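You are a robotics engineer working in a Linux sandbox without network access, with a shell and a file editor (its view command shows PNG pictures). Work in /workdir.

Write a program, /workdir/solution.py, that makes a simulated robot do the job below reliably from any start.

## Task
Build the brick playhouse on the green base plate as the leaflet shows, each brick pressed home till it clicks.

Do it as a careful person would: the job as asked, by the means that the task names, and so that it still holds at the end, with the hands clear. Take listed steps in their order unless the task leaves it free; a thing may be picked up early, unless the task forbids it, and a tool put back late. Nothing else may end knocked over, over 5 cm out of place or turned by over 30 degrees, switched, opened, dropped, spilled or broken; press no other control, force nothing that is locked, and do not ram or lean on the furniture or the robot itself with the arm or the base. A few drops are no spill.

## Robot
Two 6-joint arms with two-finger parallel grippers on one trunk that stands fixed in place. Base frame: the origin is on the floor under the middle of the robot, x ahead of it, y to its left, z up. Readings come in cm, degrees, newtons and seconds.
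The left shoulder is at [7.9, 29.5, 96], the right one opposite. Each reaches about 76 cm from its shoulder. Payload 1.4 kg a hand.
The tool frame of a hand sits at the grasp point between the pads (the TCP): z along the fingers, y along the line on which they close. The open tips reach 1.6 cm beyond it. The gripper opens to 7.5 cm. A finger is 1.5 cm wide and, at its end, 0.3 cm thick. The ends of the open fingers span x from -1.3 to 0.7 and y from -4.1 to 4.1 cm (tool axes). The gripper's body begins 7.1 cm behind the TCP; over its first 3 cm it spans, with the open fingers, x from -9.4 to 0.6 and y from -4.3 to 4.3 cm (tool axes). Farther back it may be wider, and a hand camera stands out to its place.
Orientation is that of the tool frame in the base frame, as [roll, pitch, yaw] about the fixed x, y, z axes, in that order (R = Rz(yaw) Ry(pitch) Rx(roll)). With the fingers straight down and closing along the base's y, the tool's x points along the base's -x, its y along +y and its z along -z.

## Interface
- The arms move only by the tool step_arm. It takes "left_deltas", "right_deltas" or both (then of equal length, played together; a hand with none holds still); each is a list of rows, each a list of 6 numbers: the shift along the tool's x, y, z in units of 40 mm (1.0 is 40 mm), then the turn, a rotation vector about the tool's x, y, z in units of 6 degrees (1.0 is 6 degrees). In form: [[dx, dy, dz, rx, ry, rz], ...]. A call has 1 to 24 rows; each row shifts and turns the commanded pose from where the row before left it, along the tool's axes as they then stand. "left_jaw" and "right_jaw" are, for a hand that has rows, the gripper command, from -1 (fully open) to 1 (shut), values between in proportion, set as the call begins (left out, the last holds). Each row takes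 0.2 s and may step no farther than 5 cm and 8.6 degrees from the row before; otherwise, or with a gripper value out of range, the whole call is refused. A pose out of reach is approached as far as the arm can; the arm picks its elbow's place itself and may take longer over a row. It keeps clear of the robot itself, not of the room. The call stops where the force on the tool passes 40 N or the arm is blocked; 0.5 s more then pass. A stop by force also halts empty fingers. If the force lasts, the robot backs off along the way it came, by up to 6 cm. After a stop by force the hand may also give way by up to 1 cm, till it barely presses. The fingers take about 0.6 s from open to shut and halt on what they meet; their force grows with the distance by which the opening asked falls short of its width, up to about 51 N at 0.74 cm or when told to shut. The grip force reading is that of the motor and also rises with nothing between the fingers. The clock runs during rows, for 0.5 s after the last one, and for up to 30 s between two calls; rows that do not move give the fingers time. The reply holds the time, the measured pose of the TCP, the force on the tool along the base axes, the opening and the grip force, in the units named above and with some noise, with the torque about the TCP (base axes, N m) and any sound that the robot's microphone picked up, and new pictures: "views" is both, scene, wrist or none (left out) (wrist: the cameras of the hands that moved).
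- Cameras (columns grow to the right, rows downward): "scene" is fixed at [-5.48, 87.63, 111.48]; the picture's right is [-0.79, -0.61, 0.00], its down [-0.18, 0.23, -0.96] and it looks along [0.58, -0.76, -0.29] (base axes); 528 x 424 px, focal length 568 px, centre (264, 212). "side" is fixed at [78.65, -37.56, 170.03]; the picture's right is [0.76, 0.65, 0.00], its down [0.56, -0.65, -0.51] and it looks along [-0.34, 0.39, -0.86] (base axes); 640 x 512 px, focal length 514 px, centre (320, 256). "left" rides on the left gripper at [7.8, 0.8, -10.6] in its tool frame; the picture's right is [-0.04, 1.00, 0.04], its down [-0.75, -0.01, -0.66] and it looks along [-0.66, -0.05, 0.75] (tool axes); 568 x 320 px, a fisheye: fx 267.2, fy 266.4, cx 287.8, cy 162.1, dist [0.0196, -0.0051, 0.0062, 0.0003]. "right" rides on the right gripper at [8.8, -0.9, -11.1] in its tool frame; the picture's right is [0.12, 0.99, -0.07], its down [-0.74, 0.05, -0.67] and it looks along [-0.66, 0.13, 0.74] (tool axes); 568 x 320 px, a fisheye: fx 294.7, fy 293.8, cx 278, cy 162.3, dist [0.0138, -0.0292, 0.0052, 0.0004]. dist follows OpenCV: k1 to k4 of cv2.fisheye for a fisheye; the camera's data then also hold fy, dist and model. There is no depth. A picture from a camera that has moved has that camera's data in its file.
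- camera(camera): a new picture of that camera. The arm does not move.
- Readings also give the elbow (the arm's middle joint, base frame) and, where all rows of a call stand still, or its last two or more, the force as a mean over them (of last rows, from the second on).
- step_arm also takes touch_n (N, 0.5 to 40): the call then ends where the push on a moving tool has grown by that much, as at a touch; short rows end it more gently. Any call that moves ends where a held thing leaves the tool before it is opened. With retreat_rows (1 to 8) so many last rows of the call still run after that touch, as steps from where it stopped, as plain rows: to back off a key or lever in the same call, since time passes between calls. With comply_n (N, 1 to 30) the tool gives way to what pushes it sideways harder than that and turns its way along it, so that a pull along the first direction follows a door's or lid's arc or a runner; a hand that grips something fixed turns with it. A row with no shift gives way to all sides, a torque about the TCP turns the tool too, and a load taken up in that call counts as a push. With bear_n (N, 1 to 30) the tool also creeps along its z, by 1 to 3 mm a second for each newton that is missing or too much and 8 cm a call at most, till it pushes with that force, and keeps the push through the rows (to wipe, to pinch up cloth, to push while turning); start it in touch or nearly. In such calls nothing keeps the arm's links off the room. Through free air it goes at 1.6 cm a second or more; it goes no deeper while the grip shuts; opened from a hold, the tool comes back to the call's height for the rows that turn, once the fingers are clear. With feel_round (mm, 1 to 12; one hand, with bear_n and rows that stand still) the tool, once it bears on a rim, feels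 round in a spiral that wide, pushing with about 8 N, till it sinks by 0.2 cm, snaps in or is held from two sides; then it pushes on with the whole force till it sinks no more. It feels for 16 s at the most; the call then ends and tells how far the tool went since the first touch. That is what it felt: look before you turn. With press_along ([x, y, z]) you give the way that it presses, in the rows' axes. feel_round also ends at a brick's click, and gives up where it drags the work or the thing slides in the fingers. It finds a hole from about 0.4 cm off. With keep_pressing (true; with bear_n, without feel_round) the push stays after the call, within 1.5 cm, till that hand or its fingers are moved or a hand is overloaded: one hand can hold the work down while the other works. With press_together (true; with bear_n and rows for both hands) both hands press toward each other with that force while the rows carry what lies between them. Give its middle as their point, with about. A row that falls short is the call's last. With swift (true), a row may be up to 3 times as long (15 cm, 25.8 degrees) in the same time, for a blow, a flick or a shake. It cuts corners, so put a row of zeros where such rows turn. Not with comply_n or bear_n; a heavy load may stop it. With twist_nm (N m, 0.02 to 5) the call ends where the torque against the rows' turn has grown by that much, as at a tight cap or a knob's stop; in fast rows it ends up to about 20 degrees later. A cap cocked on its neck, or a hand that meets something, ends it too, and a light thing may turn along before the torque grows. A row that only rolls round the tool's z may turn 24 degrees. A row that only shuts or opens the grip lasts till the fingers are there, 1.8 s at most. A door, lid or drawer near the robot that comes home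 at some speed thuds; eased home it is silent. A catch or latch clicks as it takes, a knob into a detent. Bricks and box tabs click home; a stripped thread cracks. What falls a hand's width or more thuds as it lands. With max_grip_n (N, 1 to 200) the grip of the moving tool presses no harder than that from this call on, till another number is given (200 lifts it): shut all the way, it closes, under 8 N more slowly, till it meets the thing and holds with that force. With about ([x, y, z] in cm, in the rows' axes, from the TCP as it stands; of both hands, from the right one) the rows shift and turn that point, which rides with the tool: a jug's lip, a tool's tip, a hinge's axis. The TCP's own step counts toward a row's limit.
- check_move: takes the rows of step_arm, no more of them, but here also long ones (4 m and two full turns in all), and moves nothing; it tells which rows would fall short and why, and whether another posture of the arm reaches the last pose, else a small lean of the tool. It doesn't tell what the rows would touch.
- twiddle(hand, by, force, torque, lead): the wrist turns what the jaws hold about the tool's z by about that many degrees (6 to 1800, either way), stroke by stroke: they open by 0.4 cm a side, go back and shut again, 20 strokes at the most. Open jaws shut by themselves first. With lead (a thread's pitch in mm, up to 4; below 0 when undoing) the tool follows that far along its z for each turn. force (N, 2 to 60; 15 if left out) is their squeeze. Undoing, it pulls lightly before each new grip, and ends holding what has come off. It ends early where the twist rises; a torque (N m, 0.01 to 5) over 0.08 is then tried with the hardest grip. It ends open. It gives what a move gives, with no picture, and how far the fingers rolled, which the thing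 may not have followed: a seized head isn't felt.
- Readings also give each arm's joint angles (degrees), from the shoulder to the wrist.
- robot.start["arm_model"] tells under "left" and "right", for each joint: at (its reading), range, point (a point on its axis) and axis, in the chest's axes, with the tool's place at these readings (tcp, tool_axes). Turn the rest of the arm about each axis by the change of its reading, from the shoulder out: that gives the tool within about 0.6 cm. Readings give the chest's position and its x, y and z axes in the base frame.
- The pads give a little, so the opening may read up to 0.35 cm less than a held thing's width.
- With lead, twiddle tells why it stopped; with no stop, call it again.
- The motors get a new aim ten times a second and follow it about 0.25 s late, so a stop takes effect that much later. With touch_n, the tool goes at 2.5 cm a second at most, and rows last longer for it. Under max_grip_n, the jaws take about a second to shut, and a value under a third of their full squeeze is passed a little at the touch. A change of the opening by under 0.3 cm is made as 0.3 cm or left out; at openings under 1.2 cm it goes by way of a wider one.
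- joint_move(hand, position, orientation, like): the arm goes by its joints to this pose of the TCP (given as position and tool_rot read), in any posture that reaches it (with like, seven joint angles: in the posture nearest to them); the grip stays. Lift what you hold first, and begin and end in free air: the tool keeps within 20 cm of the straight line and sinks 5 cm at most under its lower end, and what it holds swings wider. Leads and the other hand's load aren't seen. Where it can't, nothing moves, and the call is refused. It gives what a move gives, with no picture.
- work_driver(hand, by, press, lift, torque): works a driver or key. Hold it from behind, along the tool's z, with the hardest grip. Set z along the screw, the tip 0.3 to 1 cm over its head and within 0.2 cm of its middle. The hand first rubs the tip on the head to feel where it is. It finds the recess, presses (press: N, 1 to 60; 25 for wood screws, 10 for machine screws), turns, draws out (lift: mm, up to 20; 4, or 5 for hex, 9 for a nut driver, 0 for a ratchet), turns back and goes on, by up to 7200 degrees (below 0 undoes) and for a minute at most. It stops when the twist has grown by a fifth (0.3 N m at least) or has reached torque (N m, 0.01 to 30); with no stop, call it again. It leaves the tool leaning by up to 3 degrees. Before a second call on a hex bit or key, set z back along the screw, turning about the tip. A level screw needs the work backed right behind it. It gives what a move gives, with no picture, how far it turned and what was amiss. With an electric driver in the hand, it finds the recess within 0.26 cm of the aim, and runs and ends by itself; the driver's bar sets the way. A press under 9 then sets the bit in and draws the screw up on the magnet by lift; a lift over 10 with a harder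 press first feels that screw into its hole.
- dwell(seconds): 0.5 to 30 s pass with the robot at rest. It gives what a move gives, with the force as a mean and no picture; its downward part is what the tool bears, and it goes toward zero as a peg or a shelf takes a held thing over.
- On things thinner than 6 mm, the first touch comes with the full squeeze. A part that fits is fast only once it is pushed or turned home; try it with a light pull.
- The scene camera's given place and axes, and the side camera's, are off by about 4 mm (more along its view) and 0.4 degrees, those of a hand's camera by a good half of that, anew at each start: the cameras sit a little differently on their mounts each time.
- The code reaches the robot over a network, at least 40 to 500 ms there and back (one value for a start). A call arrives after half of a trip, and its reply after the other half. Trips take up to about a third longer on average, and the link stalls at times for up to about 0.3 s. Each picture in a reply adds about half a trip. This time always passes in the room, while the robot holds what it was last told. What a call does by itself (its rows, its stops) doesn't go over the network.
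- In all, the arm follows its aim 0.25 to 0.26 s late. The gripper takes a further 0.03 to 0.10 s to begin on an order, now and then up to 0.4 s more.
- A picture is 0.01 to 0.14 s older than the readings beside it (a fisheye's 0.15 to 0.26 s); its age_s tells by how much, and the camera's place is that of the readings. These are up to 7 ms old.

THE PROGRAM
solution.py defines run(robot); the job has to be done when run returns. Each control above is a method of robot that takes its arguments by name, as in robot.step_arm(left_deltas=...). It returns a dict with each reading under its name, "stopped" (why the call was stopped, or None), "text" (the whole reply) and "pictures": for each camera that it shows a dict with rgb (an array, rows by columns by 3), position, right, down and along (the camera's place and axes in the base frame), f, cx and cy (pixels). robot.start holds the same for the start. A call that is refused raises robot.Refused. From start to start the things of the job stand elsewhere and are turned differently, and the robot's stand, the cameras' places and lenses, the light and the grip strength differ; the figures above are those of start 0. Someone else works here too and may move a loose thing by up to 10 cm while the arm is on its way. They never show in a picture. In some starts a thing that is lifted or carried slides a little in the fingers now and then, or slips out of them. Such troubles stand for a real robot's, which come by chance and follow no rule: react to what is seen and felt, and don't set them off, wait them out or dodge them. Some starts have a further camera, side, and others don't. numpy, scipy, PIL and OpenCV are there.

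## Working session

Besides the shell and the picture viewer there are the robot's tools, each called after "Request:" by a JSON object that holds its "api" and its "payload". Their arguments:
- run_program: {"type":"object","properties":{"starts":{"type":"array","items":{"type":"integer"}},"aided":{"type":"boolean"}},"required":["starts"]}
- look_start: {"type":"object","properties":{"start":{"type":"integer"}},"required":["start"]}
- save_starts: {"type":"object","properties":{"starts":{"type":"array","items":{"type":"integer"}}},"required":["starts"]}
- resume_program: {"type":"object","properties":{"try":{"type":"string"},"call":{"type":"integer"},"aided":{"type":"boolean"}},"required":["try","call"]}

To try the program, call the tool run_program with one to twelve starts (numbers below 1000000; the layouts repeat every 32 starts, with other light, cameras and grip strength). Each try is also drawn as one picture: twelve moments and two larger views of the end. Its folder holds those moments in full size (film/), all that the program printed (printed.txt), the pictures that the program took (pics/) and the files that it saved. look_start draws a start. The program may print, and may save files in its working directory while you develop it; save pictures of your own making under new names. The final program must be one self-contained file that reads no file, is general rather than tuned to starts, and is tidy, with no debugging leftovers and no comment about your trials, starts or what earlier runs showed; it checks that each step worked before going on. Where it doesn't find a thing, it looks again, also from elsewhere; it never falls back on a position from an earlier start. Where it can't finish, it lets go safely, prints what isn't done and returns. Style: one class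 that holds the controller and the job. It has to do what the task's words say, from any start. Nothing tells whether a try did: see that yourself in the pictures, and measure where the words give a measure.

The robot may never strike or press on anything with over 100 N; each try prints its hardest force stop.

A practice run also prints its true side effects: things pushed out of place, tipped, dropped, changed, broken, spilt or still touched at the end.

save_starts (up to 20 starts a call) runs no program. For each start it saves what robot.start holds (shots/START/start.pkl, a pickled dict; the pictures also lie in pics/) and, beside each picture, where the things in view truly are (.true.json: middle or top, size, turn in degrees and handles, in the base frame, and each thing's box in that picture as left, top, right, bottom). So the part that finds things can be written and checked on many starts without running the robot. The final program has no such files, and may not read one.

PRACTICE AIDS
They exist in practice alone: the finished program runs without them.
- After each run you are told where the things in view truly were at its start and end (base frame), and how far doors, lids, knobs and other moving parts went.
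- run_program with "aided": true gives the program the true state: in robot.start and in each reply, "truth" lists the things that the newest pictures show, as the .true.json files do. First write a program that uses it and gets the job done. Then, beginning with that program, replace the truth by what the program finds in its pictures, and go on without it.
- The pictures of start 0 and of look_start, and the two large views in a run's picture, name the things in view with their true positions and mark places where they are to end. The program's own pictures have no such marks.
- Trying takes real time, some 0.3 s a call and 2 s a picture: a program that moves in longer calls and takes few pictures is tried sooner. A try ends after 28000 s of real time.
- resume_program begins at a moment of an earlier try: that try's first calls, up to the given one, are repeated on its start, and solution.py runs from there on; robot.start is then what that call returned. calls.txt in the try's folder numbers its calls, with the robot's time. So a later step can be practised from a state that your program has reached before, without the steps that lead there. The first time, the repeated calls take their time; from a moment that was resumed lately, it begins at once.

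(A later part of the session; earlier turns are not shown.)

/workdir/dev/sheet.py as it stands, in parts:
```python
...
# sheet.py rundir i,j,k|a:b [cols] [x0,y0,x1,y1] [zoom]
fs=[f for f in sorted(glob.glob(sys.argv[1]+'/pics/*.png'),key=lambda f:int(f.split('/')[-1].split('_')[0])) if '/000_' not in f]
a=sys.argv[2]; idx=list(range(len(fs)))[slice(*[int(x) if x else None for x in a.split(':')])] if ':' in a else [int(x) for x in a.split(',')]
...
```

Request:
{"api": "run_program", "payload": {"starts": [377,378,379,380,381,382,383,384,385,386,387,388]}}

```text
start 377: the program ran to its end; ended at 1658 s after 733 calls; force stops 0; side effects: none; picture: runs/045_start377/film.png
truly, at the start (base frame, cm): green base plate middle [45.7, 1.4, 75.3], turned 98.0 degrees; yellow two-by-three brick middle [27.8, 31.0, 75.9], turned -75.0 degrees; yellow two-by-three brick middle [41.1, 12.9, 75.9], turned 83.0 degrees; yellow one-by-two brick middle [26.3, -7.0, 75.9], turned -91.0 degrees; grey two-by-two building tile middle [37.6, -22.6, 75.1], turned -139.0 degrees; blue one-by-two brick middle [27.3, 45.5, 75.0], turned -27.0 degrees; blue one-by-two brick middle [34.4, 37.1, 75.9], turned -132.0 degrees; yellow one-by-six brick middle [31.8, -28.0, 75.9], turned -75.0 degrees; red round brick middle [29.0, -1.4, 75.9], turned 140.0 degrees; yellow one-by-six brick middle [25.4, -22.1, 75.9], turned 21.0 degrees; white one-by-two window frame middle [35.9, 25.0, 76.9], turned -165.0 degrees; white one-by-two window frame middle [33.2, 11.7, 76.9], turned 54.0 degrees; white three-by-six building plate middle [21.2, 7.4, 74.4], turned -96.0 degrees; yellow two-by-three brick middle [25.6, -45.9, 75.5], turned 27.0 degrees; orange two-by-three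 sloped brick middle [46.2, -17.3, 75.9], turned 167.0 degrees; orange two-by-three sloped brick middle [40.3, -38.6, 75.9], turned -2.0 degrees
truly, at the end (base frame, cm): green base plate middle [45.0, 1.4, 75.3], turned 98.0 degrees; yellow two-by-three brick middle [42.9, -0.5, 83.0], turned 8.0 degrees; yellow two-by-three brick middle [42.4, 2.7, 76.6], turned -172.0 degrees; yellow one-by-two brick middle [41.3, -0.7, 76.6], turned -82.0 degrees; grey two-by-two building tile middle [48.4, 0.3, 75.7], turned 98.0 degrees; blue one-by-two brick middle [48.8, 3.6, 76.6], turned -82.0 degrees; blue one-by-two brick middle [49.7, -2.8, 76.6], turned -82.0 degrees; yellow one-by-six brick middle [41.3, -0.7, 78.5], turned 98.0 degrees; red round brick middle [47.3, 8.2, 76.6], turned 8.0 degrees; yellow one-by-six brick middle [41.3, -0.7, 80.4], turned 98.0 degrees; white one-by-two window frame middle [44.9, -3.4, 79.4], turned -82.0 degrees; white one-by-two window frame middle [44.0, 2.9, 79.4], turned 98.0 degrees; white three-by-six building plate middle [42.9, -0.5, 81.7], turned -82.0 degrees; yellow two-by-three brick middle [43.3, -3.7, 76.6], turned -172.0 degrees; orange two-by-three sloped brick middle [43.1, -2.1, 84.9], turned -82.0 degrees; orange two-by-three sloped brick middle [43.3, -3.6, 83.0], turned -82.0 degrees
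looking round: the right arm was stopped: out of reach; trying again
step 7: the orange slope is not where it was; trying again
step 9: the base plate is not where it was; trying again
step 9: the base plate is not where it was; trying again
step 9: more pops than clicks were heard, so the bricks there were pressed again
The playhouse is built.

start 378: the program ran to its end; ended at 1544 s after 625 calls; force stops 0; side effects: none; picture: runs/045_start378/film.png
truly, at the start (base frame, cm): green base plate middle [40.7, -0.2, 75.2], turned -98.0 degrees; yellow two-by-three brick middle [41.5, -16.5, 75.8], turned -51.0 degrees; yellow two-by-three brick middle [26.6, 33.6, 75.8], turned -92.0 degrees; yellow one-by-two brick middle [36.2, 49.4, 74.9], turned -43.0 degrees; grey two-by-two building tile middle [46.3, -21.0, 75.0], turned 54.0 degrees; blue one-by-two brick middle [38.8, 38.7, 75.8], turned -125.0 degrees; blue one-by-two brick middle [28.6, 20.3, 75.8], turned 110.0 degrees; yellow one-by-six brick middle [22.6, -23.1, 75.8], turned -38.0 degrees; red round brick middle [45.6, -26.9, 75.8], turned 147.0 degrees; yellow one-by-six brick middle [20.5, -13.2, 74.9], turned -102.0 degrees; white one-by-two window frame middle [30.7, 28.6, 76.8], turned 107.0 degrees; white one-by-two window frame middle [21.3, 14.1, 75.9], turned -58.0 degrees; white three-by-six building plate middle [34.7, 21.2, 75.2], turned -102.0 degrees; yellow two-by-three brick middle [28.0, -34.6, 75.8], turned -93.0 degrees; orange two-by-three sloped brick middle [44.6, 32.7, 75.8], turned -132.0 degrees; orange two-by-three sloped brick middle [18.4, -31.0, 75.4], turned 139.0 degrees
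truly, at the end (base frame, cm): green base plate middle [39.9, -0.3, 75.2], turned -93.0 degrees; yellow two-by-three brick middle [37.6, 1.4, 76.4], turned -3.0 degrees; yellow two-by-three brick middle [37.3, -5.0, 76.5], turned 177.0 degrees; yellow one-by-two brick middle [35.8, -1.7, 76.4], turned -93.0 degrees; grey two-by-two building tile middle [43.0, -2.1, 75.6], turned -3.0 degrees; blue one-by-two brick middle [43.6, -5.3, 76.5], turned 87.0 degrees; blue one-by-two brick middle [44.0, 1.1, 76.5], turned 87.0 degrees; yellow one-by-six brick middle [35.8, -1.7, 78.4], turned 87.0 degrees; red round brick middle [43.4, 5.9, 76.5], turned 177.0 degrees; yellow one-by-six brick middle [35.8, -1.7, 80.3], turned -93.0 degrees; white one-by-two window frame middle [38.9, -5.1, 79.3], turned 87.0 degrees; white one-by-two window frame middle [39.2, 1.3, 79.3], turned -93.0 degrees; white three-by-six building plate middle [37.4, -1.8, 81.6], turned -93.0 degrees; yellow two-by-three brick middle [37.4, -1.8, 82.9], turned 177.0 degrees; orange two-by-three sloped brick middle [37.3, -3.4, 84.8], turned -93.0 degrees; orange two-by-three sloped brick middle [37.5, -0.2, 84.8], turned 87.0 degrees
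step 8: the orange slope is not where it was; trying again
step 8: the right arm was stopped: out of reach; trying again
step 9: more pops than clicks were heard, so the bricks there were pressed again
The playhouse is built.

start 379: the program ran to its end; ended at 1285 s after 635 calls; force stops 0; side effects: none; picture: runs/045_start379/film.png
truly, at the start (base frame, cm): green base plate middle [51.4, 10.1, 75.7], turned 18.0 degrees; yellow two-by-three brick middle [41.5, 40.0, 76.3], turned 82.0 degrees; yellow two-by-three brick middle [30.4, 42.7, 76.3], turned -70.0 degrees; yellow one-by-two brick middle [39.5, 54.8, 75.4], turned 160.0 degrees; grey two-by-two building tile middle [55.7, -22.0, 75.5], turned -84.0 degrees; blue one-by-two brick middle [44.2, 45.5, 76.3], turned 128.0 degrees; blue one-by-two brick middle [30.6, 22.7, 75.9], turned 176.0 degrees; yellow one-by-six brick middle [40.0, -29.8, 76.3], turned -22.0 degrees; red round brick middle [32.5, -14.2, 75.4], turned 38.0 degrees; yellow one-by-six brick middle [43.8, -8.8, 76.3], turned -62.0 degrees; white one-by-two window frame middle [49.2, 40.3, 77.3], turned -146.0 degrees; white one-by-two window frame middle [37.7, 17.9, 77.3], turned 148.0 degrees; white three-by-six building plate middle [33.6, 11.9, 75.7], turned -9.0 degrees; yellow two-by-three brick middle [53.1, -6.4, 76.3], turned -108.0 degrees; orange two-by-three sloped brick middle [38.9, -24.4, 76.3], turned 151.0 degrees; orange two-by-three sloped brick middle [54.0, -29.9, 76.3], turned 155.0 degrees
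truly, at the end (base frame, cm): green base plate middle [46.0, 4.9, 75.7], turned 7.0 degrees; yellow two-by-three brick middle [40.9, 6.7, 77.0], turned 97.0 degrees; yellow two-by-three brick middle [47.3, 7.5, 77.0], turned -83.0 degrees; yellow one-by-two brick middle [43.9, 8.7, 77.0], turned 7.0 degrees; grey two-by-two building tile middle [44.8, 1.5, 76.1], turned 97.0 degrees; blue one-by-two brick middle [41.7, 0.4, 77.0], turned -173.0 degrees; blue one-by-two brick middle [48.1, 1.1, 77.0], turned 7.0 degrees; yellow one-by-six brick middle [43.9, 8.7, 80.8], turned 7.0 degrees; red round brick middle [52.7, 2.5, 77.0], turned 7.0 degrees; yellow one-by-six brick middle [43.9, 8.7, 78.9], turned 7.0 degrees; white one-by-two window frame middle [47.5, 5.9, 79.8], turned -173.0 degrees; white one-by-two window frame middle [41.1, 5.1, 79.8], turned 7.0 degrees; white three-by-six building plate middle [44.1, 7.1, 82.1], turned 7.0 degrees; yellow two-by-three brick middle [44.1, 7.1, 83.4], turned 97.0 degrees; orange two-by-three sloped brick middle [45.7, 7.3, 85.3], turned 7.0 degrees; orange two-by-three sloped brick middle [42.5, 6.9, 85.3], turned -173.0 degrees
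step 3: the blue 1x2 brick is not where it was; trying again
The playhouse is built.

start 380: the program ran to its end; ended at 1480 s after 707 calls; force stops 1, the hardest at 40 N; side effects: none; picture: runs/045_start380/film.png
truly, at the start (base frame, cm): green base plate middle [49.9, 3.6, 75.6], turned -46.0 degrees; yellow two-by-three brick middle [58.5, 34.3, 76.3], turned 70.0 degrees; yellow two-by-three brick middle [64.5, 11.5, 76.3], turned -100.0 degrees; yellow one-by-two brick middle [51.7, 48.0, 75.4], turned -161.0 degrees; grey two-by-two building tile middle [59.6, -28.8, 75.4], turned 121.0 degrees; blue one-by-two brick middle [57.0, 47.5, 75.4], turned -61.0 degrees; blue one-by-two brick middle [66.9, 5.0, 76.3], turned -64.0 degrees; yellow one-by-six brick middle [46.5, -44.9, 75.9], turned -113.0 degrees; red round brick middle [58.5, -35.1, 76.3], turned 154.0 degrees; yellow one-by-six brick middle [40.8, -15.9, 76.3], turned 80.0 degrees; white one-by-two window frame middle [38.3, 28.8, 76.3], turned -11.0 degrees; white one-by-two window frame middle [66.0, -5.1, 77.2], turned 110.0 degrees; white three-by-six building plate middle [52.9, 20.5, 75.6], turned 78.0 degrees; yellow two-by-three brick middle [38.1, -24.4, 76.3], turned -124.0 degrees; orange two-by-three sloped brick middle [57.9, -15.3, 76.3], turned -137.0 degrees; orange two-by-three sloped brick middle [50.8, -24.8, 76.3], turned 127.0 degrees
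truly, at the end (base frame, cm): green base plate middle [43.7, 4.7, 75.6], turned -92.0 degrees; yellow two-by-three brick middle [41.2, -0.1, 76.9], turned -2.0 degrees; yellow two-by-three brick middle [41.3, 3.1, 83.3], turned 178.0 degrees; yellow one-by-two brick middle [39.7, 3.2, 76.9], turned -92.0 degrees; grey two-by-two building tile middle [46.9, 3.0, 76.1], turned -92.0 degrees; blue one-by-two brick middle [47.5, -0.3, 76.9], turned -92.0 degrees; blue one-by-two brick middle [47.8, 6.1, 76.9], turned -92.0 degrees; yellow one-by-six brick middle [39.7, 3.2, 80.8], turned 88.0 degrees; red round brick middle [47.1, 11.0, 76.9], turned -92.0 degrees; yellow one-by-six brick middle [39.7, 3.2, 78.8], turned 88.0 degrees; white one-by-two window frame middle [42.8, -0.1, 79.8], turned -92.0 degrees; white one-by-two window frame middle [43.0, 6.3, 79.8], turned 88.0 degrees; white three-by-six building plate middle [41.3, 3.1, 82.0], turned 88.0 degrees; yellow two-by-three brick middle [41.4, 6.3, 76.9], turned -2.0 degrees; orange two-by-three sloped brick middle [41.3, 4.7, 85.2], turned 88.0 degrees; orange two-by-three sloped brick middle [41.1, -0.1, 83.3], turned -92.0 degrees
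step 4: there is no way to grip the red round brick; trying again
step 7: the fingers did not close on the yellow 2x3 brick as they should; trying again
The playhouse is built.

start 381: the program ran to its end; ended at 1777 s after 891 calls; force stops 1, the hardest at 50 N; side effects: none; picture: runs/045_start381/film.png
truly, at the start (base frame, cm): green base plate middle [54.5, -7.2, 75.7], turned -82.0 degrees; yellow two-by-three brick middle [50.7, -42.7, 76.3], turned 154.0 degrees; yellow two-by-three brick middle [57.5, 35.3, 76.3], turned 43.0 degrees; yellow one-by-two brick middle [50.7, 37.5, 76.3], turned -147.0 degrees; grey two-by-two building tile middle [59.7, -40.9, 75.5], turned -157.0 degrees; blue one-by-two brick middle [52.2, 46.1, 75.4], turned 161.0 degrees; blue one-by-two brick middle [63.7, 9.6, 76.3], turned 12.0 degrees; yellow one-by-six brick middle [66.2, -30.8, 76.3], turned 86.0 degrees; red round brick middle [47.1, -28.9, 76.3], turned 95.0 degrees; yellow one-by-six brick middle [45.5, -19.5, 76.3], turned -88.0 degrees; white one-by-two window frame middle [37.8, 29.1, 76.8], turned -27.0 degrees; white one-by-two window frame middle [47.4, 3.5, 77.3], turned 55.0 degrees; white three-by-six building plate middle [55.1, 14.1, 75.7], turned -107.0 degrees; yellow two-by-three brick middle [60.9, -31.7, 76.3], turned 89.0 degrees; orange two-by-three sloped brick middle [61.6, -21.7, 76.3], turned 173.0 degrees; orange two-by-three sloped brick middle [57.7, 27.6, 76.3], turned -82.0 degrees
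truly, at the end (base frame, cm): green base plate middle [49.2, 9.5, 75.7], turned -109.0 degrees; yellow two-by-three brick middle [47.5, 11.8, 77.0], turned 161.0 degrees; yellow two-by-three brick middle [45.4, 5.8, 77.0], turned -19.0 degrees; yellow one-by-two brick middle [44.9, 9.3, 77.0], turned 71.0 degrees; grey two-by-two building tile middle [51.7, 7.0, 76.1], turned 71.0 degrees; blue one-by-two brick middle [51.4, 3.7, 77.0], turned -109.0 degrees; blue one-by-two brick middle [53.5, 9.7, 77.0], turned 71.0 degrees; yellow one-by-six brick middle [44.9, 9.3, 80.8], turned 71.0 degrees; red round brick middle [54.3, 14.5, 77.0], turned -19.0 degrees; yellow one-by-six brick middle [44.9, 9.3, 78.9], turned 71.0 degrees; white one-by-two window frame middle [49.0, 11.3, 79.9], turned -109.0 degrees; white one-by-two window frame middle [46.9, 5.3, 79.9], turned 71.0 degrees; white three-by-six building plate middle [46.4, 8.8, 82.1], turned 71.0 degrees; yellow two-by-three brick middle [46.4, 8.8, 83.4], turned -19.0 degrees; orange two-by-three sloped brick middle [46.9, 10.3, 85.3], turned 71.0 degrees; orange two-by-three sloped brick middle [45.8, 7.3, 85.3], turned -109.0 degrees
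step 5: the yellow 1x6 brick is not where it was; trying again
step 5: the yellow 1x6 brick is not where it was; trying again
step 5: the yellow 1x6 brick is not where it was; trying again
step 5: the yellow 1x6 brick is not where it was; trying again
The playhouse is built.

start 382: the program ran to its end; ended at 1600 s after 742 calls; force stops 0; side effects: none; picture: runs/045_start382/film.png
truly, at the start (base frame, cm): green base plate middle [55.4, 6.4, 74.8], turned -85.0 degrees; yellow two-by-three brick middle [60.1, -19.6, 75.4], turned -163.0 degrees; yellow two-by-three brick middle [61.7, -8.3, 75.4], turned -27.0 degrees; yellow one-by-two brick middle [56.5, 57.7, 74.5], turned -118.0 degrees; grey two-by-two building tile middle [41.8, -32.7, 74.2], turned -85.0 degrees; blue one-by-two brick middle [50.4, 57.4, 74.5], turned -92.0 degrees; blue one-by-two brick middle [41.6, 10.9, 75.4], turned -30.0 degrees; yellow one-by-six brick middle [43.9, -18.0, 75.4], turned 140.0 degrees; red round brick middle [40.0, -25.1, 75.4], turned -128.0 degrees; yellow one-by-six brick middle [40.8, -3.8, 75.4], turned -69.0 degrees; white one-by-two window frame middle [48.3, 36.8, 76.4], turned 164.0 degrees; white one-by-two window frame middle [47.1, 20.6, 76.4], turned -88.0 degrees; white three-by-six building plate middle [52.3, 29.1, 74.8], turned 86.0 degrees; yellow two-by-three brick middle [60.8, 35.1, 75.4], turned -132.0 degrees; orange two-by-three sloped brick middle [63.6, 44.3, 75.4], turned 29.0 degrees; orange two-by-three sloped brick middle [50.5, -33.9, 75.1], turned 152.0 degrees
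truly, at the end (base frame, cm): green base plate middle [46.4, 3.6, 74.8], turned -94.0 degrees; yellow two-by-three brick middle [43.7, -1.0, 76.0], turned -4.0 degrees; yellow two-by-three brick middle [44.1, 5.4, 76.0], turned -4.0 degrees; yellow one-by-two brick middle [42.3, 2.3, 76.0], turned 86.0 degrees; grey two-by-two building tile middle [49.5, 1.8, 75.2], turned 176.0 degrees; blue one-by-two brick middle [50.5, 4.9, 76.0], turned -94.0 degrees; blue one-by-two brick middle [50.1, -1.5, 76.1], turned -94.0 degrees; yellow one-by-six brick middle [42.3, 2.3, 79.9], turned -94.0 degrees; red round brick middle [50.1, 9.8, 76.0], turned -4.0 degrees; yellow one-by-six brick middle [42.3, 2.3, 78.0], turned 86.0 degrees; white one-by-two window frame middle [45.7, 5.3, 78.9], turned 86.0 degrees; white one-by-two window frame middle [45.3, -1.1, 78.9], turned -94.0 degrees; white three-by-six building plate middle [43.9, 2.2, 81.2], turned 86.0 degrees; yellow two-by-three brick middle [43.9, 2.2, 82.4], turned 176.0 degrees; orange two-by-three sloped brick middle [44.0, 3.8, 84.4], turned 86.0 degrees; orange two-by-three sloped brick middle [43.8, 0.6, 84.4], turned -94.0 degrees
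step 3: the blue 1x2 brick is not where it was; trying again
The playhouse is built.

start 383: the program ran to its end; ended at 1220 s after 552 calls; force stops 0; side effects: none; picture: runs/045_start383/film.png
truly, at the start (base frame, cm): green base plate middle [49.7, -4.5, 75.3], turned -88.0 degrees; yellow two-by-three brick middle [53.6, 42.3, 75.5], turned 85.0 degrees; yellow two-by-three brick middle [46.7, 18.6, 75.9], turned 29.0 degrees; yellow one-by-two brick middle [31.5, -8.4, 75.9], turned -12.0 degrees; grey two-by-two building tile middle [45.7, -32.3, 75.1], turned 34.0 degrees; blue one-by-two brick middle [34.9, 36.4, 75.9], turned 99.0 degrees; blue one-by-two brick middle [43.9, 36.7, 75.9], turned -120.0 degrees; yellow one-by-six brick middle [37.9, -35.5, 75.9], turned 124.0 degrees; red round brick middle [35.3, -5.4, 75.9], turned -126.0 degrees; yellow one-by-six brick middle [27.3, -16.8, 75.6], turned -146.0 degrees; white one-by-two window frame middle [34.1, 29.7, 76.9], turned -55.0 degrees; white one-by-two window frame middle [48.4, 9.5, 76.9], turned -140.0 degrees; white three-by-six building plate middle [29.0, 3.7, 74.9], turned 84.0 degrees; yellow two-by-three brick middle [47.3, -18.6, 75.9], turned -133.0 degrees; orange two-by-three sloped brick middle [50.8, -24.2, 75.9], turned -34.0 degrees; orange two-by-three sloped brick middle [28.8, -30.7, 75.9], turned 144.0 degrees
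truly, at the end (base frame, cm): green base plate middle [42.5, -2.2, 75.3], turned -110.0 degrees; yellow two-by-three brick middle [39.7, -2.9, 83.0], turned -20.0 degrees; yellow two-by-three brick middle [38.6, -5.9, 76.6], turned -20.0 degrees; yellow one-by-two brick middle [38.2, -2.3, 76.6], turned 70.0 degrees; grey two-by-two building tile middle [45.0, -4.8, 75.7], turned -20.0 degrees; blue one-by-two brick middle [46.8, -2.0, 76.6], turned 70.0 degrees; blue one-by-two brick middle [44.6, -8.1, 76.6], turned 70.0 degrees; yellow one-by-six brick middle [38.2, -2.3, 78.5], turned -110.0 degrees; red round brick middle [47.7, 2.8, 76.6], turned -110.0 degrees; yellow one-by-six brick middle [38.2, -2.3, 80.4], turned -110.0 degrees; white one-by-two window frame middle [42.3, -0.4, 79.4], turned -110.0 degrees; white one-by-two window frame middle [40.1, -6.4, 79.4], turned -110.0 degrees; white three-by-six building plate middle [39.7, -2.9, 81.7], turned 70.0 degrees; yellow two-by-three brick middle [40.8, 0.1, 76.6], turned -20.0 degrees; orange two-by-three sloped brick middle [40.3, -1.4, 84.9], turned 70.0 degrees; orange two-by-three sloped brick middle [38.7, -5.9, 83.0], turned -110.0 degrees
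step 3: the blue 1x2 brick is not where it was; trying again
The playhouse is built.

start 384: the program ran to its end; ended at 1294 s after 647 calls; force stops 1, the hardest at 40 N; side effects: none; picture: runs/045_start384/film.png
truly, at the start (base frame, cm): green base plate middle [50.9, 14.0, 75.4], turned 3.0 degrees; yellow two-by-three brick middle [57.6, 41.1, 76.1], turned 176.0 degrees; yellow two-by-three brick middle [47.8, 47.5, 76.1], turned -63.0 degrees; yellow one-by-two brick middle [61.5, 24.8, 76.1], turned 116.0 degrees; grey two-by-two building tile middle [58.7, -17.5, 75.2], turned 94.0 degrees; blue one-by-two brick middle [50.7, 53.2, 76.1], turned -179.0 degrees; blue one-by-two brick middle [40.3, 53.0, 76.1], turned -67.0 degrees; yellow one-by-six brick middle [40.9, -20.6, 76.1], turned 94.0 degrees; red round brick middle [56.9, -32.8, 75.2], turned 162.0 degrees; yellow one-by-six brick middle [40.5, -4.9, 76.1], turned 65.0 degrees; white one-by-two window frame middle [40.5, 43.2, 77.0], turned -112.0 degrees; white one-by-two window frame middle [35.8, 17.5, 76.1], turned 80.0 degrees; white three-by-six building plate middle [39.8, 28.9, 75.4], turned -103.0 degrees; yellow two-by-three brick middle [47.7, -16.0, 76.1], turned 30.0 degrees; orange two-by-three sloped brick middle [52.7, -4.1, 76.1], turned 142.0 degrees; orange two-by-three sloped brick middle [33.0, -17.9, 75.2], turned -165.0 degrees
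truly, at the end (base frame, cm): green base plate middle [50.6, 13.3, 75.4], turned 2.0 degrees; yellow two-by-three brick middle [48.9, 15.7, 83.1], turned 92.0 degrees; yellow two-by-three brick middle [45.7, 15.5, 76.7], turned -88.0 degrees; yellow one-by-two brick middle [48.8, 17.3, 76.7], turned -178.0 degrees; grey two-by-two building tile middle [49.1, 10.1, 75.8], turned -178.0 degrees; blue one-by-two brick middle [52.3, 9.4, 76.7], turned -178.0 degrees; blue one-by-two brick middle [45.9, 9.1, 76.7], turned -178.0 degrees; yellow one-by-six brick middle [48.8, 17.3, 80.5], turned 2.0 degrees; red round brick middle [57.1, 10.4, 76.7], turned 92.0 degrees; yellow one-by-six brick middle [48.8, 17.3, 78.6], turned 2.0 degrees; white one-by-two window frame middle [45.8, 13.9, 79.6], turned -178.0 degrees; white one-by-two window frame middle [52.2, 14.2, 79.6], turned 2.0 degrees; white three-by-six building plate middle [48.9, 15.7, 81.8], turned -178.0 degrees; yellow two-by-three brick middle [52.1, 15.8, 76.7], turned -88.0 degrees; orange two-by-three sloped brick middle [47.3, 15.6, 85.0], turned -178.0 degrees; orange two-by-three sloped brick middle [52.1, 15.8, 83.1], turned 2.0 degrees
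The playhouse is built.

start 385: the program ran to its end; ended at 1083 s after 525 calls; force stops 0; side effects: none; picture: runs/045_start385/film.png
truly, at the start (base frame, cm): green base plate middle [47.8, -7.2, 76.0], turned -26.0 degrees; yellow two-by-three brick middle [55.4, 39.3, 76.3], turned 101.0 degrees; yellow two-by-three brick middle [45.0, -38.6, 76.6], turned 162.0 degrees; yellow one-by-two brick middle [39.4, 45.5, 75.7], turned 158.0 degrees; grey two-by-two building tile middle [33.2, -37.7, 75.8], turned 147.0 degrees; blue one-by-two brick middle [39.2, 34.9, 76.6], turned -75.0 degrees; blue one-by-two brick middle [36.6, 15.6, 76.6], turned -139.0 degrees; yellow one-by-six brick middle [41.5, -33.1, 76.6], turned -127.0 degrees; red round brick middle [33.3, -27.6, 76.6], turned 155.0 degrees; yellow one-by-six brick middle [52.2, -20.6, 76.6], turned 36.0 degrees; white one-by-two window frame middle [48.5, 23.1, 77.6], turned 71.0 degrees; white one-by-two window frame middle [35.8, 12.0, 77.6], turned -85.0 degrees; white three-by-six building plate middle [47.6, 9.6, 76.0], turned 97.0 degrees; yellow two-by-three brick middle [52.1, -36.8, 76.6], turned 119.0 degrees; orange two-by-three sloped brick middle [33.1, -15.7, 76.6], turned 108.0 degrees; orange two-by-three sloped brick middle [53.5, 21.4, 76.6], turned -167.0 degrees
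truly, at the end (base frame, cm): green base plate middle [43.7, 3.5, 76.0], turned -111.0 degrees; yellow two-by-three brick middle [40.8, 2.9, 83.7], turned -21.0 degrees; yellow two-by-three brick middle [39.7, -0.1, 77.3], turned -21.0 degrees; yellow one-by-two brick middle [39.4, 3.5, 77.3], turned 69.0 degrees; grey two-by-two building tile middle [46.1, 0.8, 76.4], turned 69.0 degrees; blue one-by-two brick middle [45.6, -2.4, 77.3], turned -111.0 degrees; blue one-by-two brick middle [48.0, 3.5, 77.3], turned -111.0 degrees; yellow one-by-six brick middle [39.4, 3.5, 81.1], turned -111.0 degrees; red round brick middle [49.0, 8.3, 77.3], turned 159.0 degrees; yellow one-by-six brick middle [39.4, 3.5, 79.2], turned 69.0 degrees; white one-by-two window frame middle [41.2, -0.7, 80.1], turned 69.0 degrees; white one-by-two window frame middle [43.5, 5.3, 80.1], turned -111.0 degrees; white three-by-six building plate middle [40.8, 2.9, 82.4], turned -111.0 degrees; yellow two-by-three brick middle [42.0, 5.9, 77.3], turned 159.0 degrees; orange two-by-three sloped brick middle [40.3, 1.4, 85.6], turned -111.0 degrees; orange two-by-three sloped brick middle [41.4, 4.4, 85.6], turned 69.0 degrees
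The playhouse is built.

start 386: the program ran to its end; ended at 1619 s after 702 calls; force stops 1, the hardest at 40 N; side effects: none; picture: runs/045_start386/film.png
truly, at the start (base frame, cm): green base plate middle [56.9, -6.3, 75.3], turned 84.0 degrees; yellow two-by-three brick middle [47.1, -20.8, 76.0], turned 64.0 degrees; yellow two-by-three brick middle [55.1, 34.3, 76.0], turned -148.0 degrees; yellow one-by-two brick middle [46.9, -5.1, 76.0], turned -125.0 degrees; grey two-by-two building tile middle [54.0, -28.9, 75.1], turned 115.0 degrees; blue one-by-two brick middle [45.9, 40.0, 75.1], turned -162.0 degrees; blue one-by-two brick middle [49.0, 36.0, 76.0], turned -8.0 degrees; yellow one-by-six brick middle [38.8, -30.1, 76.0], turned 122.0 degrees; red round brick middle [42.7, -7.2, 76.0], turned -35.0 degrees; yellow one-by-six brick middle [35.3, -18.0, 76.0], turned -158.0 degrees; white one-by-two window frame middle [39.0, 26.4, 76.9], turned 9.0 degrees; white one-by-two window frame middle [52.3, 13.0, 76.9], turned -147.0 degrees; white three-by-six building plate middle [36.3, 1.3, 75.3], turned -71.0 degrees; yellow two-by-three brick middle [41.8, -48.5, 75.1], turned 66.0 degrees; orange two-by-three sloped brick middle [48.7, 28.7, 76.0], turned 40.0 degrees; orange two-by-three sloped brick middle [31.3, -40.0, 75.7], turned -21.0 degrees
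truly, at the end (base frame, cm): green base plate middle [42.7, -2.2, 75.3], turned 87.0 degrees; yellow two-by-three brick middle [40.4, -0.5, 76.6], turned 177.0 degrees; yellow two-by-three brick middle [40.1, -6.9, 76.6], turned 177.0 degrees; yellow one-by-two brick middle [38.6, -3.6, 76.6], turned 87.0 degrees; grey two-by-two building tile middle [45.8, -4.0, 75.7], turned -93.0 degrees; blue one-by-two brick middle [46.8, -0.8, 76.6], turned 87.0 degrees; blue one-by-two brick middle [46.5, -7.2, 76.6], turned 87.0 degrees; yellow one-by-six brick middle [38.6, -3.6, 80.4], turned -93.0 degrees; red round brick middle [46.2, 4.0, 76.6], turned 177.0 degrees; yellow one-by-six brick middle [38.6, -3.6, 78.5], turned -93.0 degrees; white one-by-two window frame middle [42.0, -0.6, 79.5], turned 87.0 degrees; white one-by-two window frame middle [41.7, -7.0, 79.5], turned -93.0 degrees; white three-by-six building plate middle [40.2, -3.7, 81.7], turned -93.0 degrees; yellow two-by-three brick middle [40.2, -3.7, 83.0], turned 177.0 degrees; orange two-by-three sloped brick middle [40.1, -6.9, 83.0], turned -93.0 degrees; orange two-by-three sloped brick middle [40.2, -5.3, 84.9], turned -93.0 degrees
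step 5: the white window is not over its seat; trying again
step 8: the orange slope is not where it was; trying again
step 8: more pops than clicks were heard, so the bricks there were pressed again
The playhouse is built.

start 387: the program ran to its end; ended at 1355 s after 637 calls; force stops 0; side effects: none; picture: runs/045_start387/film.png
truly, at the start (base frame, cm): green base plate middle [44.7, -2.7, 74.4], turned -179.0 degrees; yellow two-by-three brick middle [21.0, 21.5, 74.7], turned 163.0 degrees; yellow two-by-three brick middle [37.5, 19.3, 75.1], turned 32.0 degrees; yellow one-by-two brick middle [36.5, 37.7, 74.2], turned -21.0 degrees; grey two-by-two building tile middle [44.1, -33.8, 74.2], turned 125.0 degrees; blue one-by-two brick middle [36.1, 28.3, 75.1], turned 62.0 degrees; blue one-by-two brick middle [28.5, -4.3, 75.1], turned 95.0 degrees; yellow one-by-six brick middle [21.1, -44.2, 75.1], turned -133.0 degrees; red round brick middle [27.8, 2.4, 75.1], turned -170.0 degrees; yellow one-by-six brick middle [30.3, -26.2, 75.1], turned 72.0 degrees; white one-by-two window frame middle [21.7, 31.8, 75.1], turned 96.0 degrees; white one-by-two window frame middle [22.6, -22.4, 76.0], turned -36.0 degrees; white three-by-six building plate middle [24.9, -14.3, 74.4], turned 27.0 degrees; yellow two-by-three brick middle [32.3, -59.6, 74.2], turned -52.0 degrees; orange two-by-three sloped brick middle [43.6, -25.2, 75.1], turned -35.0 degrees; orange two-by-three sloped brick middle [18.1, -35.9, 74.6], turned 86.0 degrees
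truly, at the end (base frame, cm): green base plate middle [43.6, -2.4, 74.4], turned -179.0 degrees; yellow two-by-three brick middle [42.0, 0.0, 82.1], turned -89.0 degrees; yellow two-by-three brick middle [45.2, 0.1, 75.7], turned 91.0 degrees; yellow one-by-two brick middle [42.0, 1.6, 75.7], turned -179.0 degrees; grey two-by-two building tile middle [42.0, -5.6, 74.9], turned -89.0 degrees; blue one-by-two brick middle [45.2, -6.3, 75.7], turned -179.0 degrees; blue one-by-two brick middle [38.8, -6.4, 75.7], turned 1.0 degrees; yellow one-by-six brick middle [42.0, 1.6, 79.6], turned 1.0 degrees; red round brick middle [50.0, -5.5, 75.7], turned -179.0 degrees; yellow one-by-six brick middle [42.0, 1.6, 77.6], turned 1.0 degrees; white one-by-two window frame middle [45.2, -1.5, 78.6], turned 1.0 degrees; white one-by-two window frame middle [38.8, -1.6, 78.6], turned 0.0 degrees; white three-by-six building plate middle [42.0, 0.0, 80.8], turned 1.0 degrees; yellow two-by-three brick middle [38.8, 0.0, 75.7], turned -89.0 degrees; orange two-by-three sloped brick middle [45.2, 0.1, 82.1], turned 1.0 degrees; orange two-by-three sloped brick middle [43.6, 0.0, 84.0], turned 1.0 degrees
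step 5: the white window is not where it was; trying again
step 6: the white 3x6 plate is not where it was; trying again
step 8: there is no way to grip the orange slope; trying again
The playhouse is built.

start 388: the program ran to its end; ended at 1655 s after 745 calls; force stops 0; side effects: none; picture: runs/045_start388/film.png
truly, at the start (base frame, cm): green base plate middle [54.9, 12.8, 75.7], turned 95.0 degrees; yellow two-by-three brick middle [40.5, -23.9, 76.3], turned 53.0 degrees; yellow two-by-three brick middle [41.9, 48.5, 76.3], turned -62.0 degrees; yellow one-by-two brick middle [45.0, 53.2, 76.3], turned -147.0 degrees; grey two-by-two building tile middle [58.8, -14.8, 75.4], turned -103.0 degrees; blue one-by-two brick middle [47.8, 61.6, 75.4], turned 56.0 degrees; blue one-by-two brick middle [32.5, 33.5, 75.8], turned 5.0 degrees; yellow one-by-six brick middle [46.1, -12.5, 76.3], turned -178.0 degrees; red round brick middle [56.8, -32.9, 75.4], turned -107.0 degrees; yellow one-by-six brick middle [34.9, -2.8, 76.3], turned -128.0 degrees; white one-by-two window frame middle [35.0, 41.9, 77.3], turned 61.0 degrees; white one-by-two window frame middle [32.3, 14.1, 76.7], turned 5.0 degrees; white three-by-six building plate middle [43.6, 33.5, 75.7], turned 79.0 degrees; yellow two-by-three brick middle [54.3, -23.4, 76.3], turned -62.0 degrees; orange two-by-three sloped brick middle [40.6, -3.6, 76.3], turned -85.0 degrees; orange two-by-three sloped brick middle [52.3, 51.7, 76.3], turned 44.0 degrees
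truly, at the end (base frame, cm): green base plate middle [45.6, 11.6, 75.7], turned 71.0 degrees; yellow two-by-three brick middle [43.9, 13.9, 76.9], turned 161.0 degrees; yellow two-by-three brick middle [41.7, 7.9, 76.9], turned 161.0 degrees; yellow one-by-two brick middle [41.3, 11.4, 76.9], turned 71.0 degrees; grey two-by-two building tile middle [48.1, 9.0, 76.1], turned 161.0 degrees; blue one-by-two brick middle [49.9, 11.8, 76.9], turned 70.0 degrees; blue one-by-two brick middle [47.8, 5.7, 76.9], turned 71.0 degrees; yellow one-by-six brick middle [41.3, 11.4, 80.8], turned -110.0 degrees; red round brick middle [50.7, 16.6, 76.9], turned -19.0 degrees; yellow one-by-six brick middle [41.3, 11.4, 78.9], turned 70.0 degrees; white one-by-two window frame middle [43.2, 7.3, 79.8], turned 70.0 degrees; white one-by-two window frame middle [45.4, 13.4, 79.8], turned 70.0 degrees; white three-by-six building plate middle [42.8, 10.9, 82.1], turned 70.0 degrees; yellow two-by-three brick middle [42.8, 10.9, 83.3], turned -20.0 degrees; orange two-by-three sloped brick middle [42.3, 9.4, 85.3], turned -110.0 degrees; orange two-by-three sloped brick middle [43.3, 12.4, 85.3], turned 70.0 degrees
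step 9: more pops than clicks were heard, so the bricks there were pressed again
The playhouse is built.
```

```bash
cd /workdir; ls runs/045_start377 runs/045_start377/film; ls runs/045_start377/pics | tail -6
```

```text
runs/045_start377:
calls.txt
film
film.png
pics
printed.txt
solution.py

runs/045_start377/film:
00_0s.png
01_55s.png
02_101s.png
03_162s.png
04_259s.png
05_404s.png
06_554s.png
07_765s.png
08_944s.png
09_1169s.png
10_1369s.png
11_1658s.png
784_left.json
784_left.png
791_left.json
791_left.png
796_left.json
796_left.png
```

View /workdir/runs/045_start377/film.png

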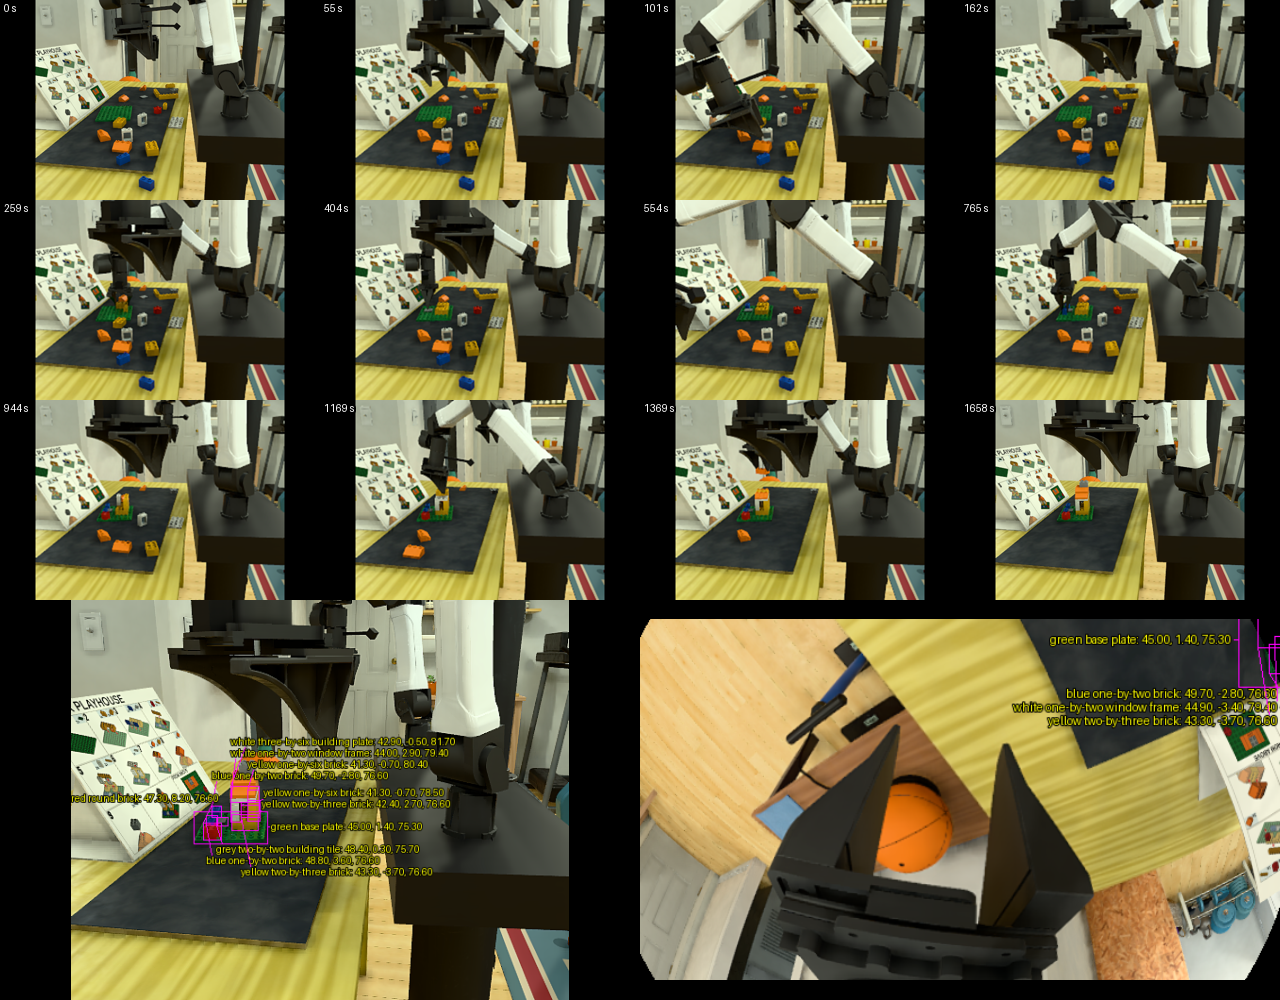

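```bash
cd /workdir; cat > dev/ends <<'EOF'
#!/usr/bin/env python3
"""ends RUNGLOB: zoomed end scene pictures -> v/a.png, last wrist pictures -> v/b.png"""
import sys,glob,cv2,numpy as np
from scipy import ndimage
A=[];B=[]
for d in sorted(glob.glob('/workdir/runs/'+sys.argv[1])):
    im=cv2.imread(sorted(glob.glob(d+'/film/*.png'))[-1]); i0=cv2.imread(sorted(glob.glob(d+'/film/*.png'))[4])
    f=im.astype(float); o=(f[...,2]>170)&(f[...,1]<.72*f[...,2])&(f[...,1]>.35*f[...,2])&(f[...,0]<.4*f[...,2])&(np.abs(f-i0).max(2)>50)
    g=(f[...,1]>1.6*f[...,2])&(f[...,1]>1.4*f[...,0])&(f[...,1]>35)
    s=ndimage.gaussian_filter(o*1.,10)*np.roll(ndimage.gaussian_filter(g*1.,12),-40,0); y,x=np.unravel_index(s.argmax(),s.shape)
    c=cv2.getRectSubPix(im,(80,100),(float(x)-6,float(y)+16)); c=cv2.resize(c,None,fx=2.7,fy=2.7,interpolation=cv2.INTER_CUBIC)
    A.append(cv2.putText(c,d[-3:],(3,14),0,.5,(255,0,255),2))
    w=cv2.imread(max(glob.glob(d+'/pics/*.png'),key=lambda p:int(p.split('/')[-1].split('_')[0])))[:260,120:440]
    B.append(cv2.putText(np.ascontiguousarray(w),d[-3:],(3,14),0,.5,(255,0,255),2))
for L,n,k in((A,'a',6),(B,'b',4)):
    while len(L)%k: L.append(L[0]*0)
    cv2.imwrite(f'/workdir/v/{n}.png',np.vstack([np.hstack(L[i:i+k]) for i in range(0,len(L),k)]))
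EOF
chmod +x dev/ends; dev/ends '045*'; tail -5 runs/045_start377/calls.txt | cut -c1-300; for s in 377 378 386 388; do echo $s; grep -c "pop" runs/045_start$s/calls.txt; done
```

```text
729 1644.7 s step_arm
730 1650.0 s step_arm
731 1651.2 s step_arm
732 1652.8 s step_arm
733 1658.4 s step_arm
377
0
378
0
386
0
388
0
```

View /workdir/v/a.png

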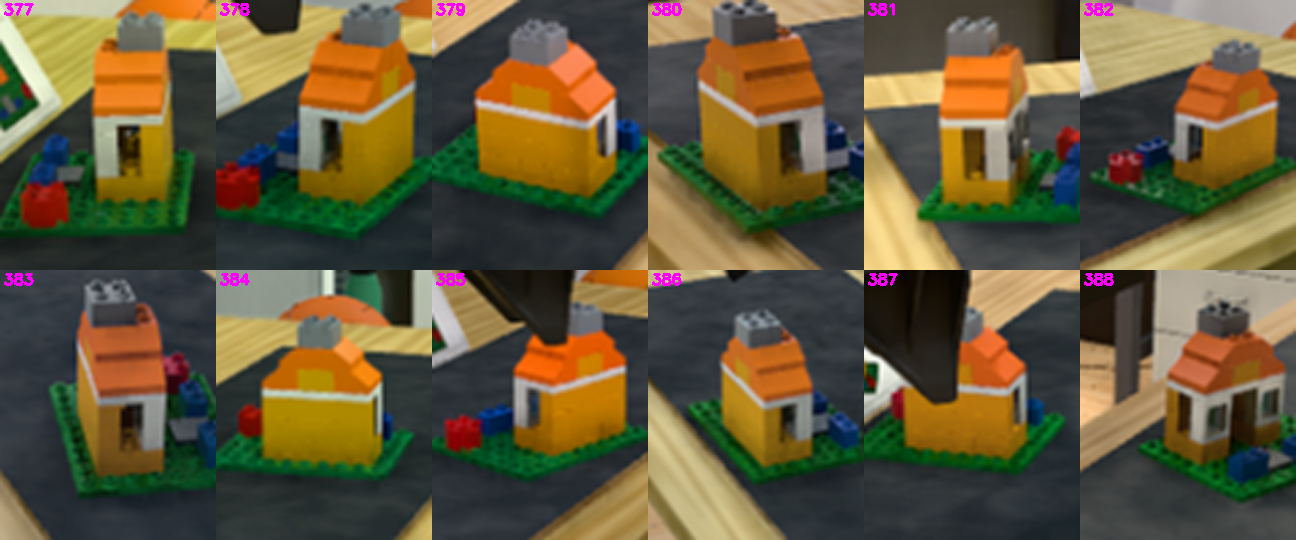

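View /workdir/v/b.png

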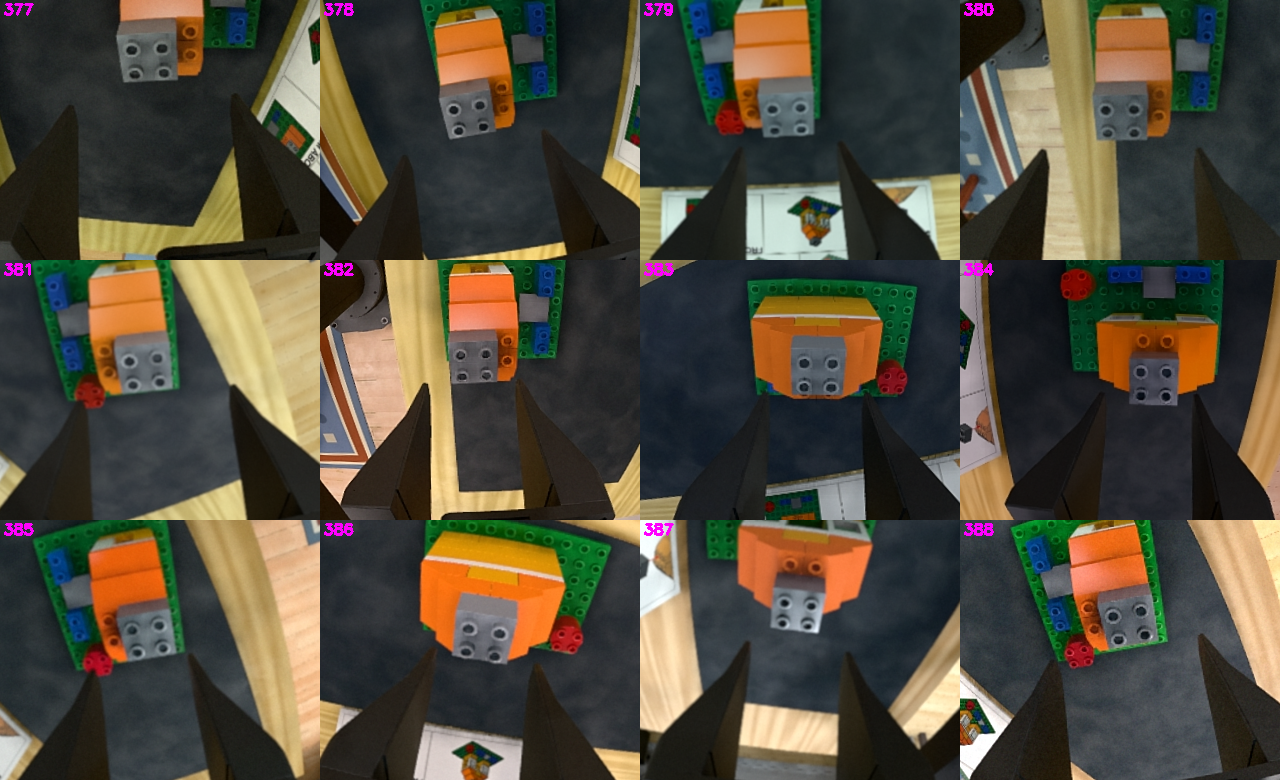

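```bash
cd /workdir; ls v | head -50; grep -n "#" solution.py | cut -c1-150; grep -n -i "open(\|truth\|pickle\|trial\|debug\|/workdir\|imwrite\|\.save" solution.py; grep -n "^class\|^import\|^from" solution.py; grep -n "print(" solution.py
```

```text
a.png
b.png
21:# ---------------------------------------------------------------- poses
93:# ---------------------------------------------------------------- the arms
102:JOINT_SPRING = np.array([80.0, 80.0, 80.0, 10.0, 10.0, 10.0])      # N m per radian
156:# What an arm's readings leave out, and how large each may be: turns about the wrist, the pitch axis and
157:# the vertical; a shift; a roll of the tool; the shift and turn of the camera on its bracket.
202:# ---------------------------------------------------------------- shapes
247:# Cuts across a finger, in the tool frame: z, least x, greatest x, thickness.
255:BEAM = solid(grid((-20, 16.2), (-43.3, 43.3), (80, 85)))    # what the arms stand on
275:# ---------------------------------------------------------------- the bricks and the leaflet's house
357:# ---------------------------------------------------------------- pictures
448:# ---------------------------------------------------------------- fitting parts to a picture
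566:# ---------------------------------------------------------------- finding the plate and the mat
692:# ---------------------------------------------------------------- finding loose bricks
694:SURE = 0.72                                      # the score above which a brick is taken as found
712:    # The hues of yellow, orange and red shift together; they keep their distances.
776:        # The sides of a tile may look like the mat, which makes its top pass for the whole of it.
836:    wobble = 1.5 if held.kind is WINDOW and held.width < 2 else 0.05     # a fingertip may sink into the opening
845:            handicap += 0.1                              # a leap along the line of sight is rather a slip of the fit
958:# ---------------------------------------------------------------- keeping clear
1034:# ---------------------------------------------------------------- grips
1036:NEVER, DEAD_END, SLIDE, REGRIP = 1000.0, 100.0, 7.0, 3.0     # what plans cost, on the scale of hand_costs
1037:PINCH = 3 * PITCH + 2 * STUD_RADIUS                          # the width of a line of four studs
1179:# ---------------------------------------------------------------- the controller and the job
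1206:    # ------------------------------------------------------------ readings
1239:    # ------------------------------------------------------------ moving
1327:    # ------------------------------------------------------------ looking
1500:    # ------------------------------------------------------------ planning
1593:    # ------------------------------------------------------------ picking up and putting down
1767:            stop.score = 0.5                             # it stands for whatever lies there
1782:    # ------------------------------------------------------------ pressing a brick home
1791:        # A picture tells least along its rays; the height of what the part rests on makes up for that.
1809:            seat.pose = seat.pose @ turn(Y, -0.4)       # the low end first, as no fingertip can press there
1832:        # A part that cannot be pressed in the hand first lands beside its studs, to show later that it has sunk.
1874:            # Pressed home, it would leave the fingertips jammed between itself and the next studs.
2013:    # ------------------------------------------------------------ where to build
2111:    # ------------------------------------------------------------ the job
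5:import contextlib
6:import functools
7:import itertools
8:import re
9:from types import SimpleNamespace as Record
11:import cv2
12:import numpy as np
13:from scipy import ndimage
14:from scipy.optimize import least_squares
15:from scipy.spatial import ConvexHull
16:from scipy.spatial.transform import Rotation
1185:class Builder:
2161:            print(f'step {place.step}: {trouble}; letting go, as the studs may hold the brick')
2193:                print(f'{name}: {trouble}; trying again')
2225:            print(f'step {place.step}: more pops than clicks were heard, so the bricks there were pressed again')
2234:            print('The playhouse is built.')
2237:            print(f'Giving up, as {trouble}. Not pressed home: {left}.')
2241:            print(f'Stopping here, as {trouble}.')
```

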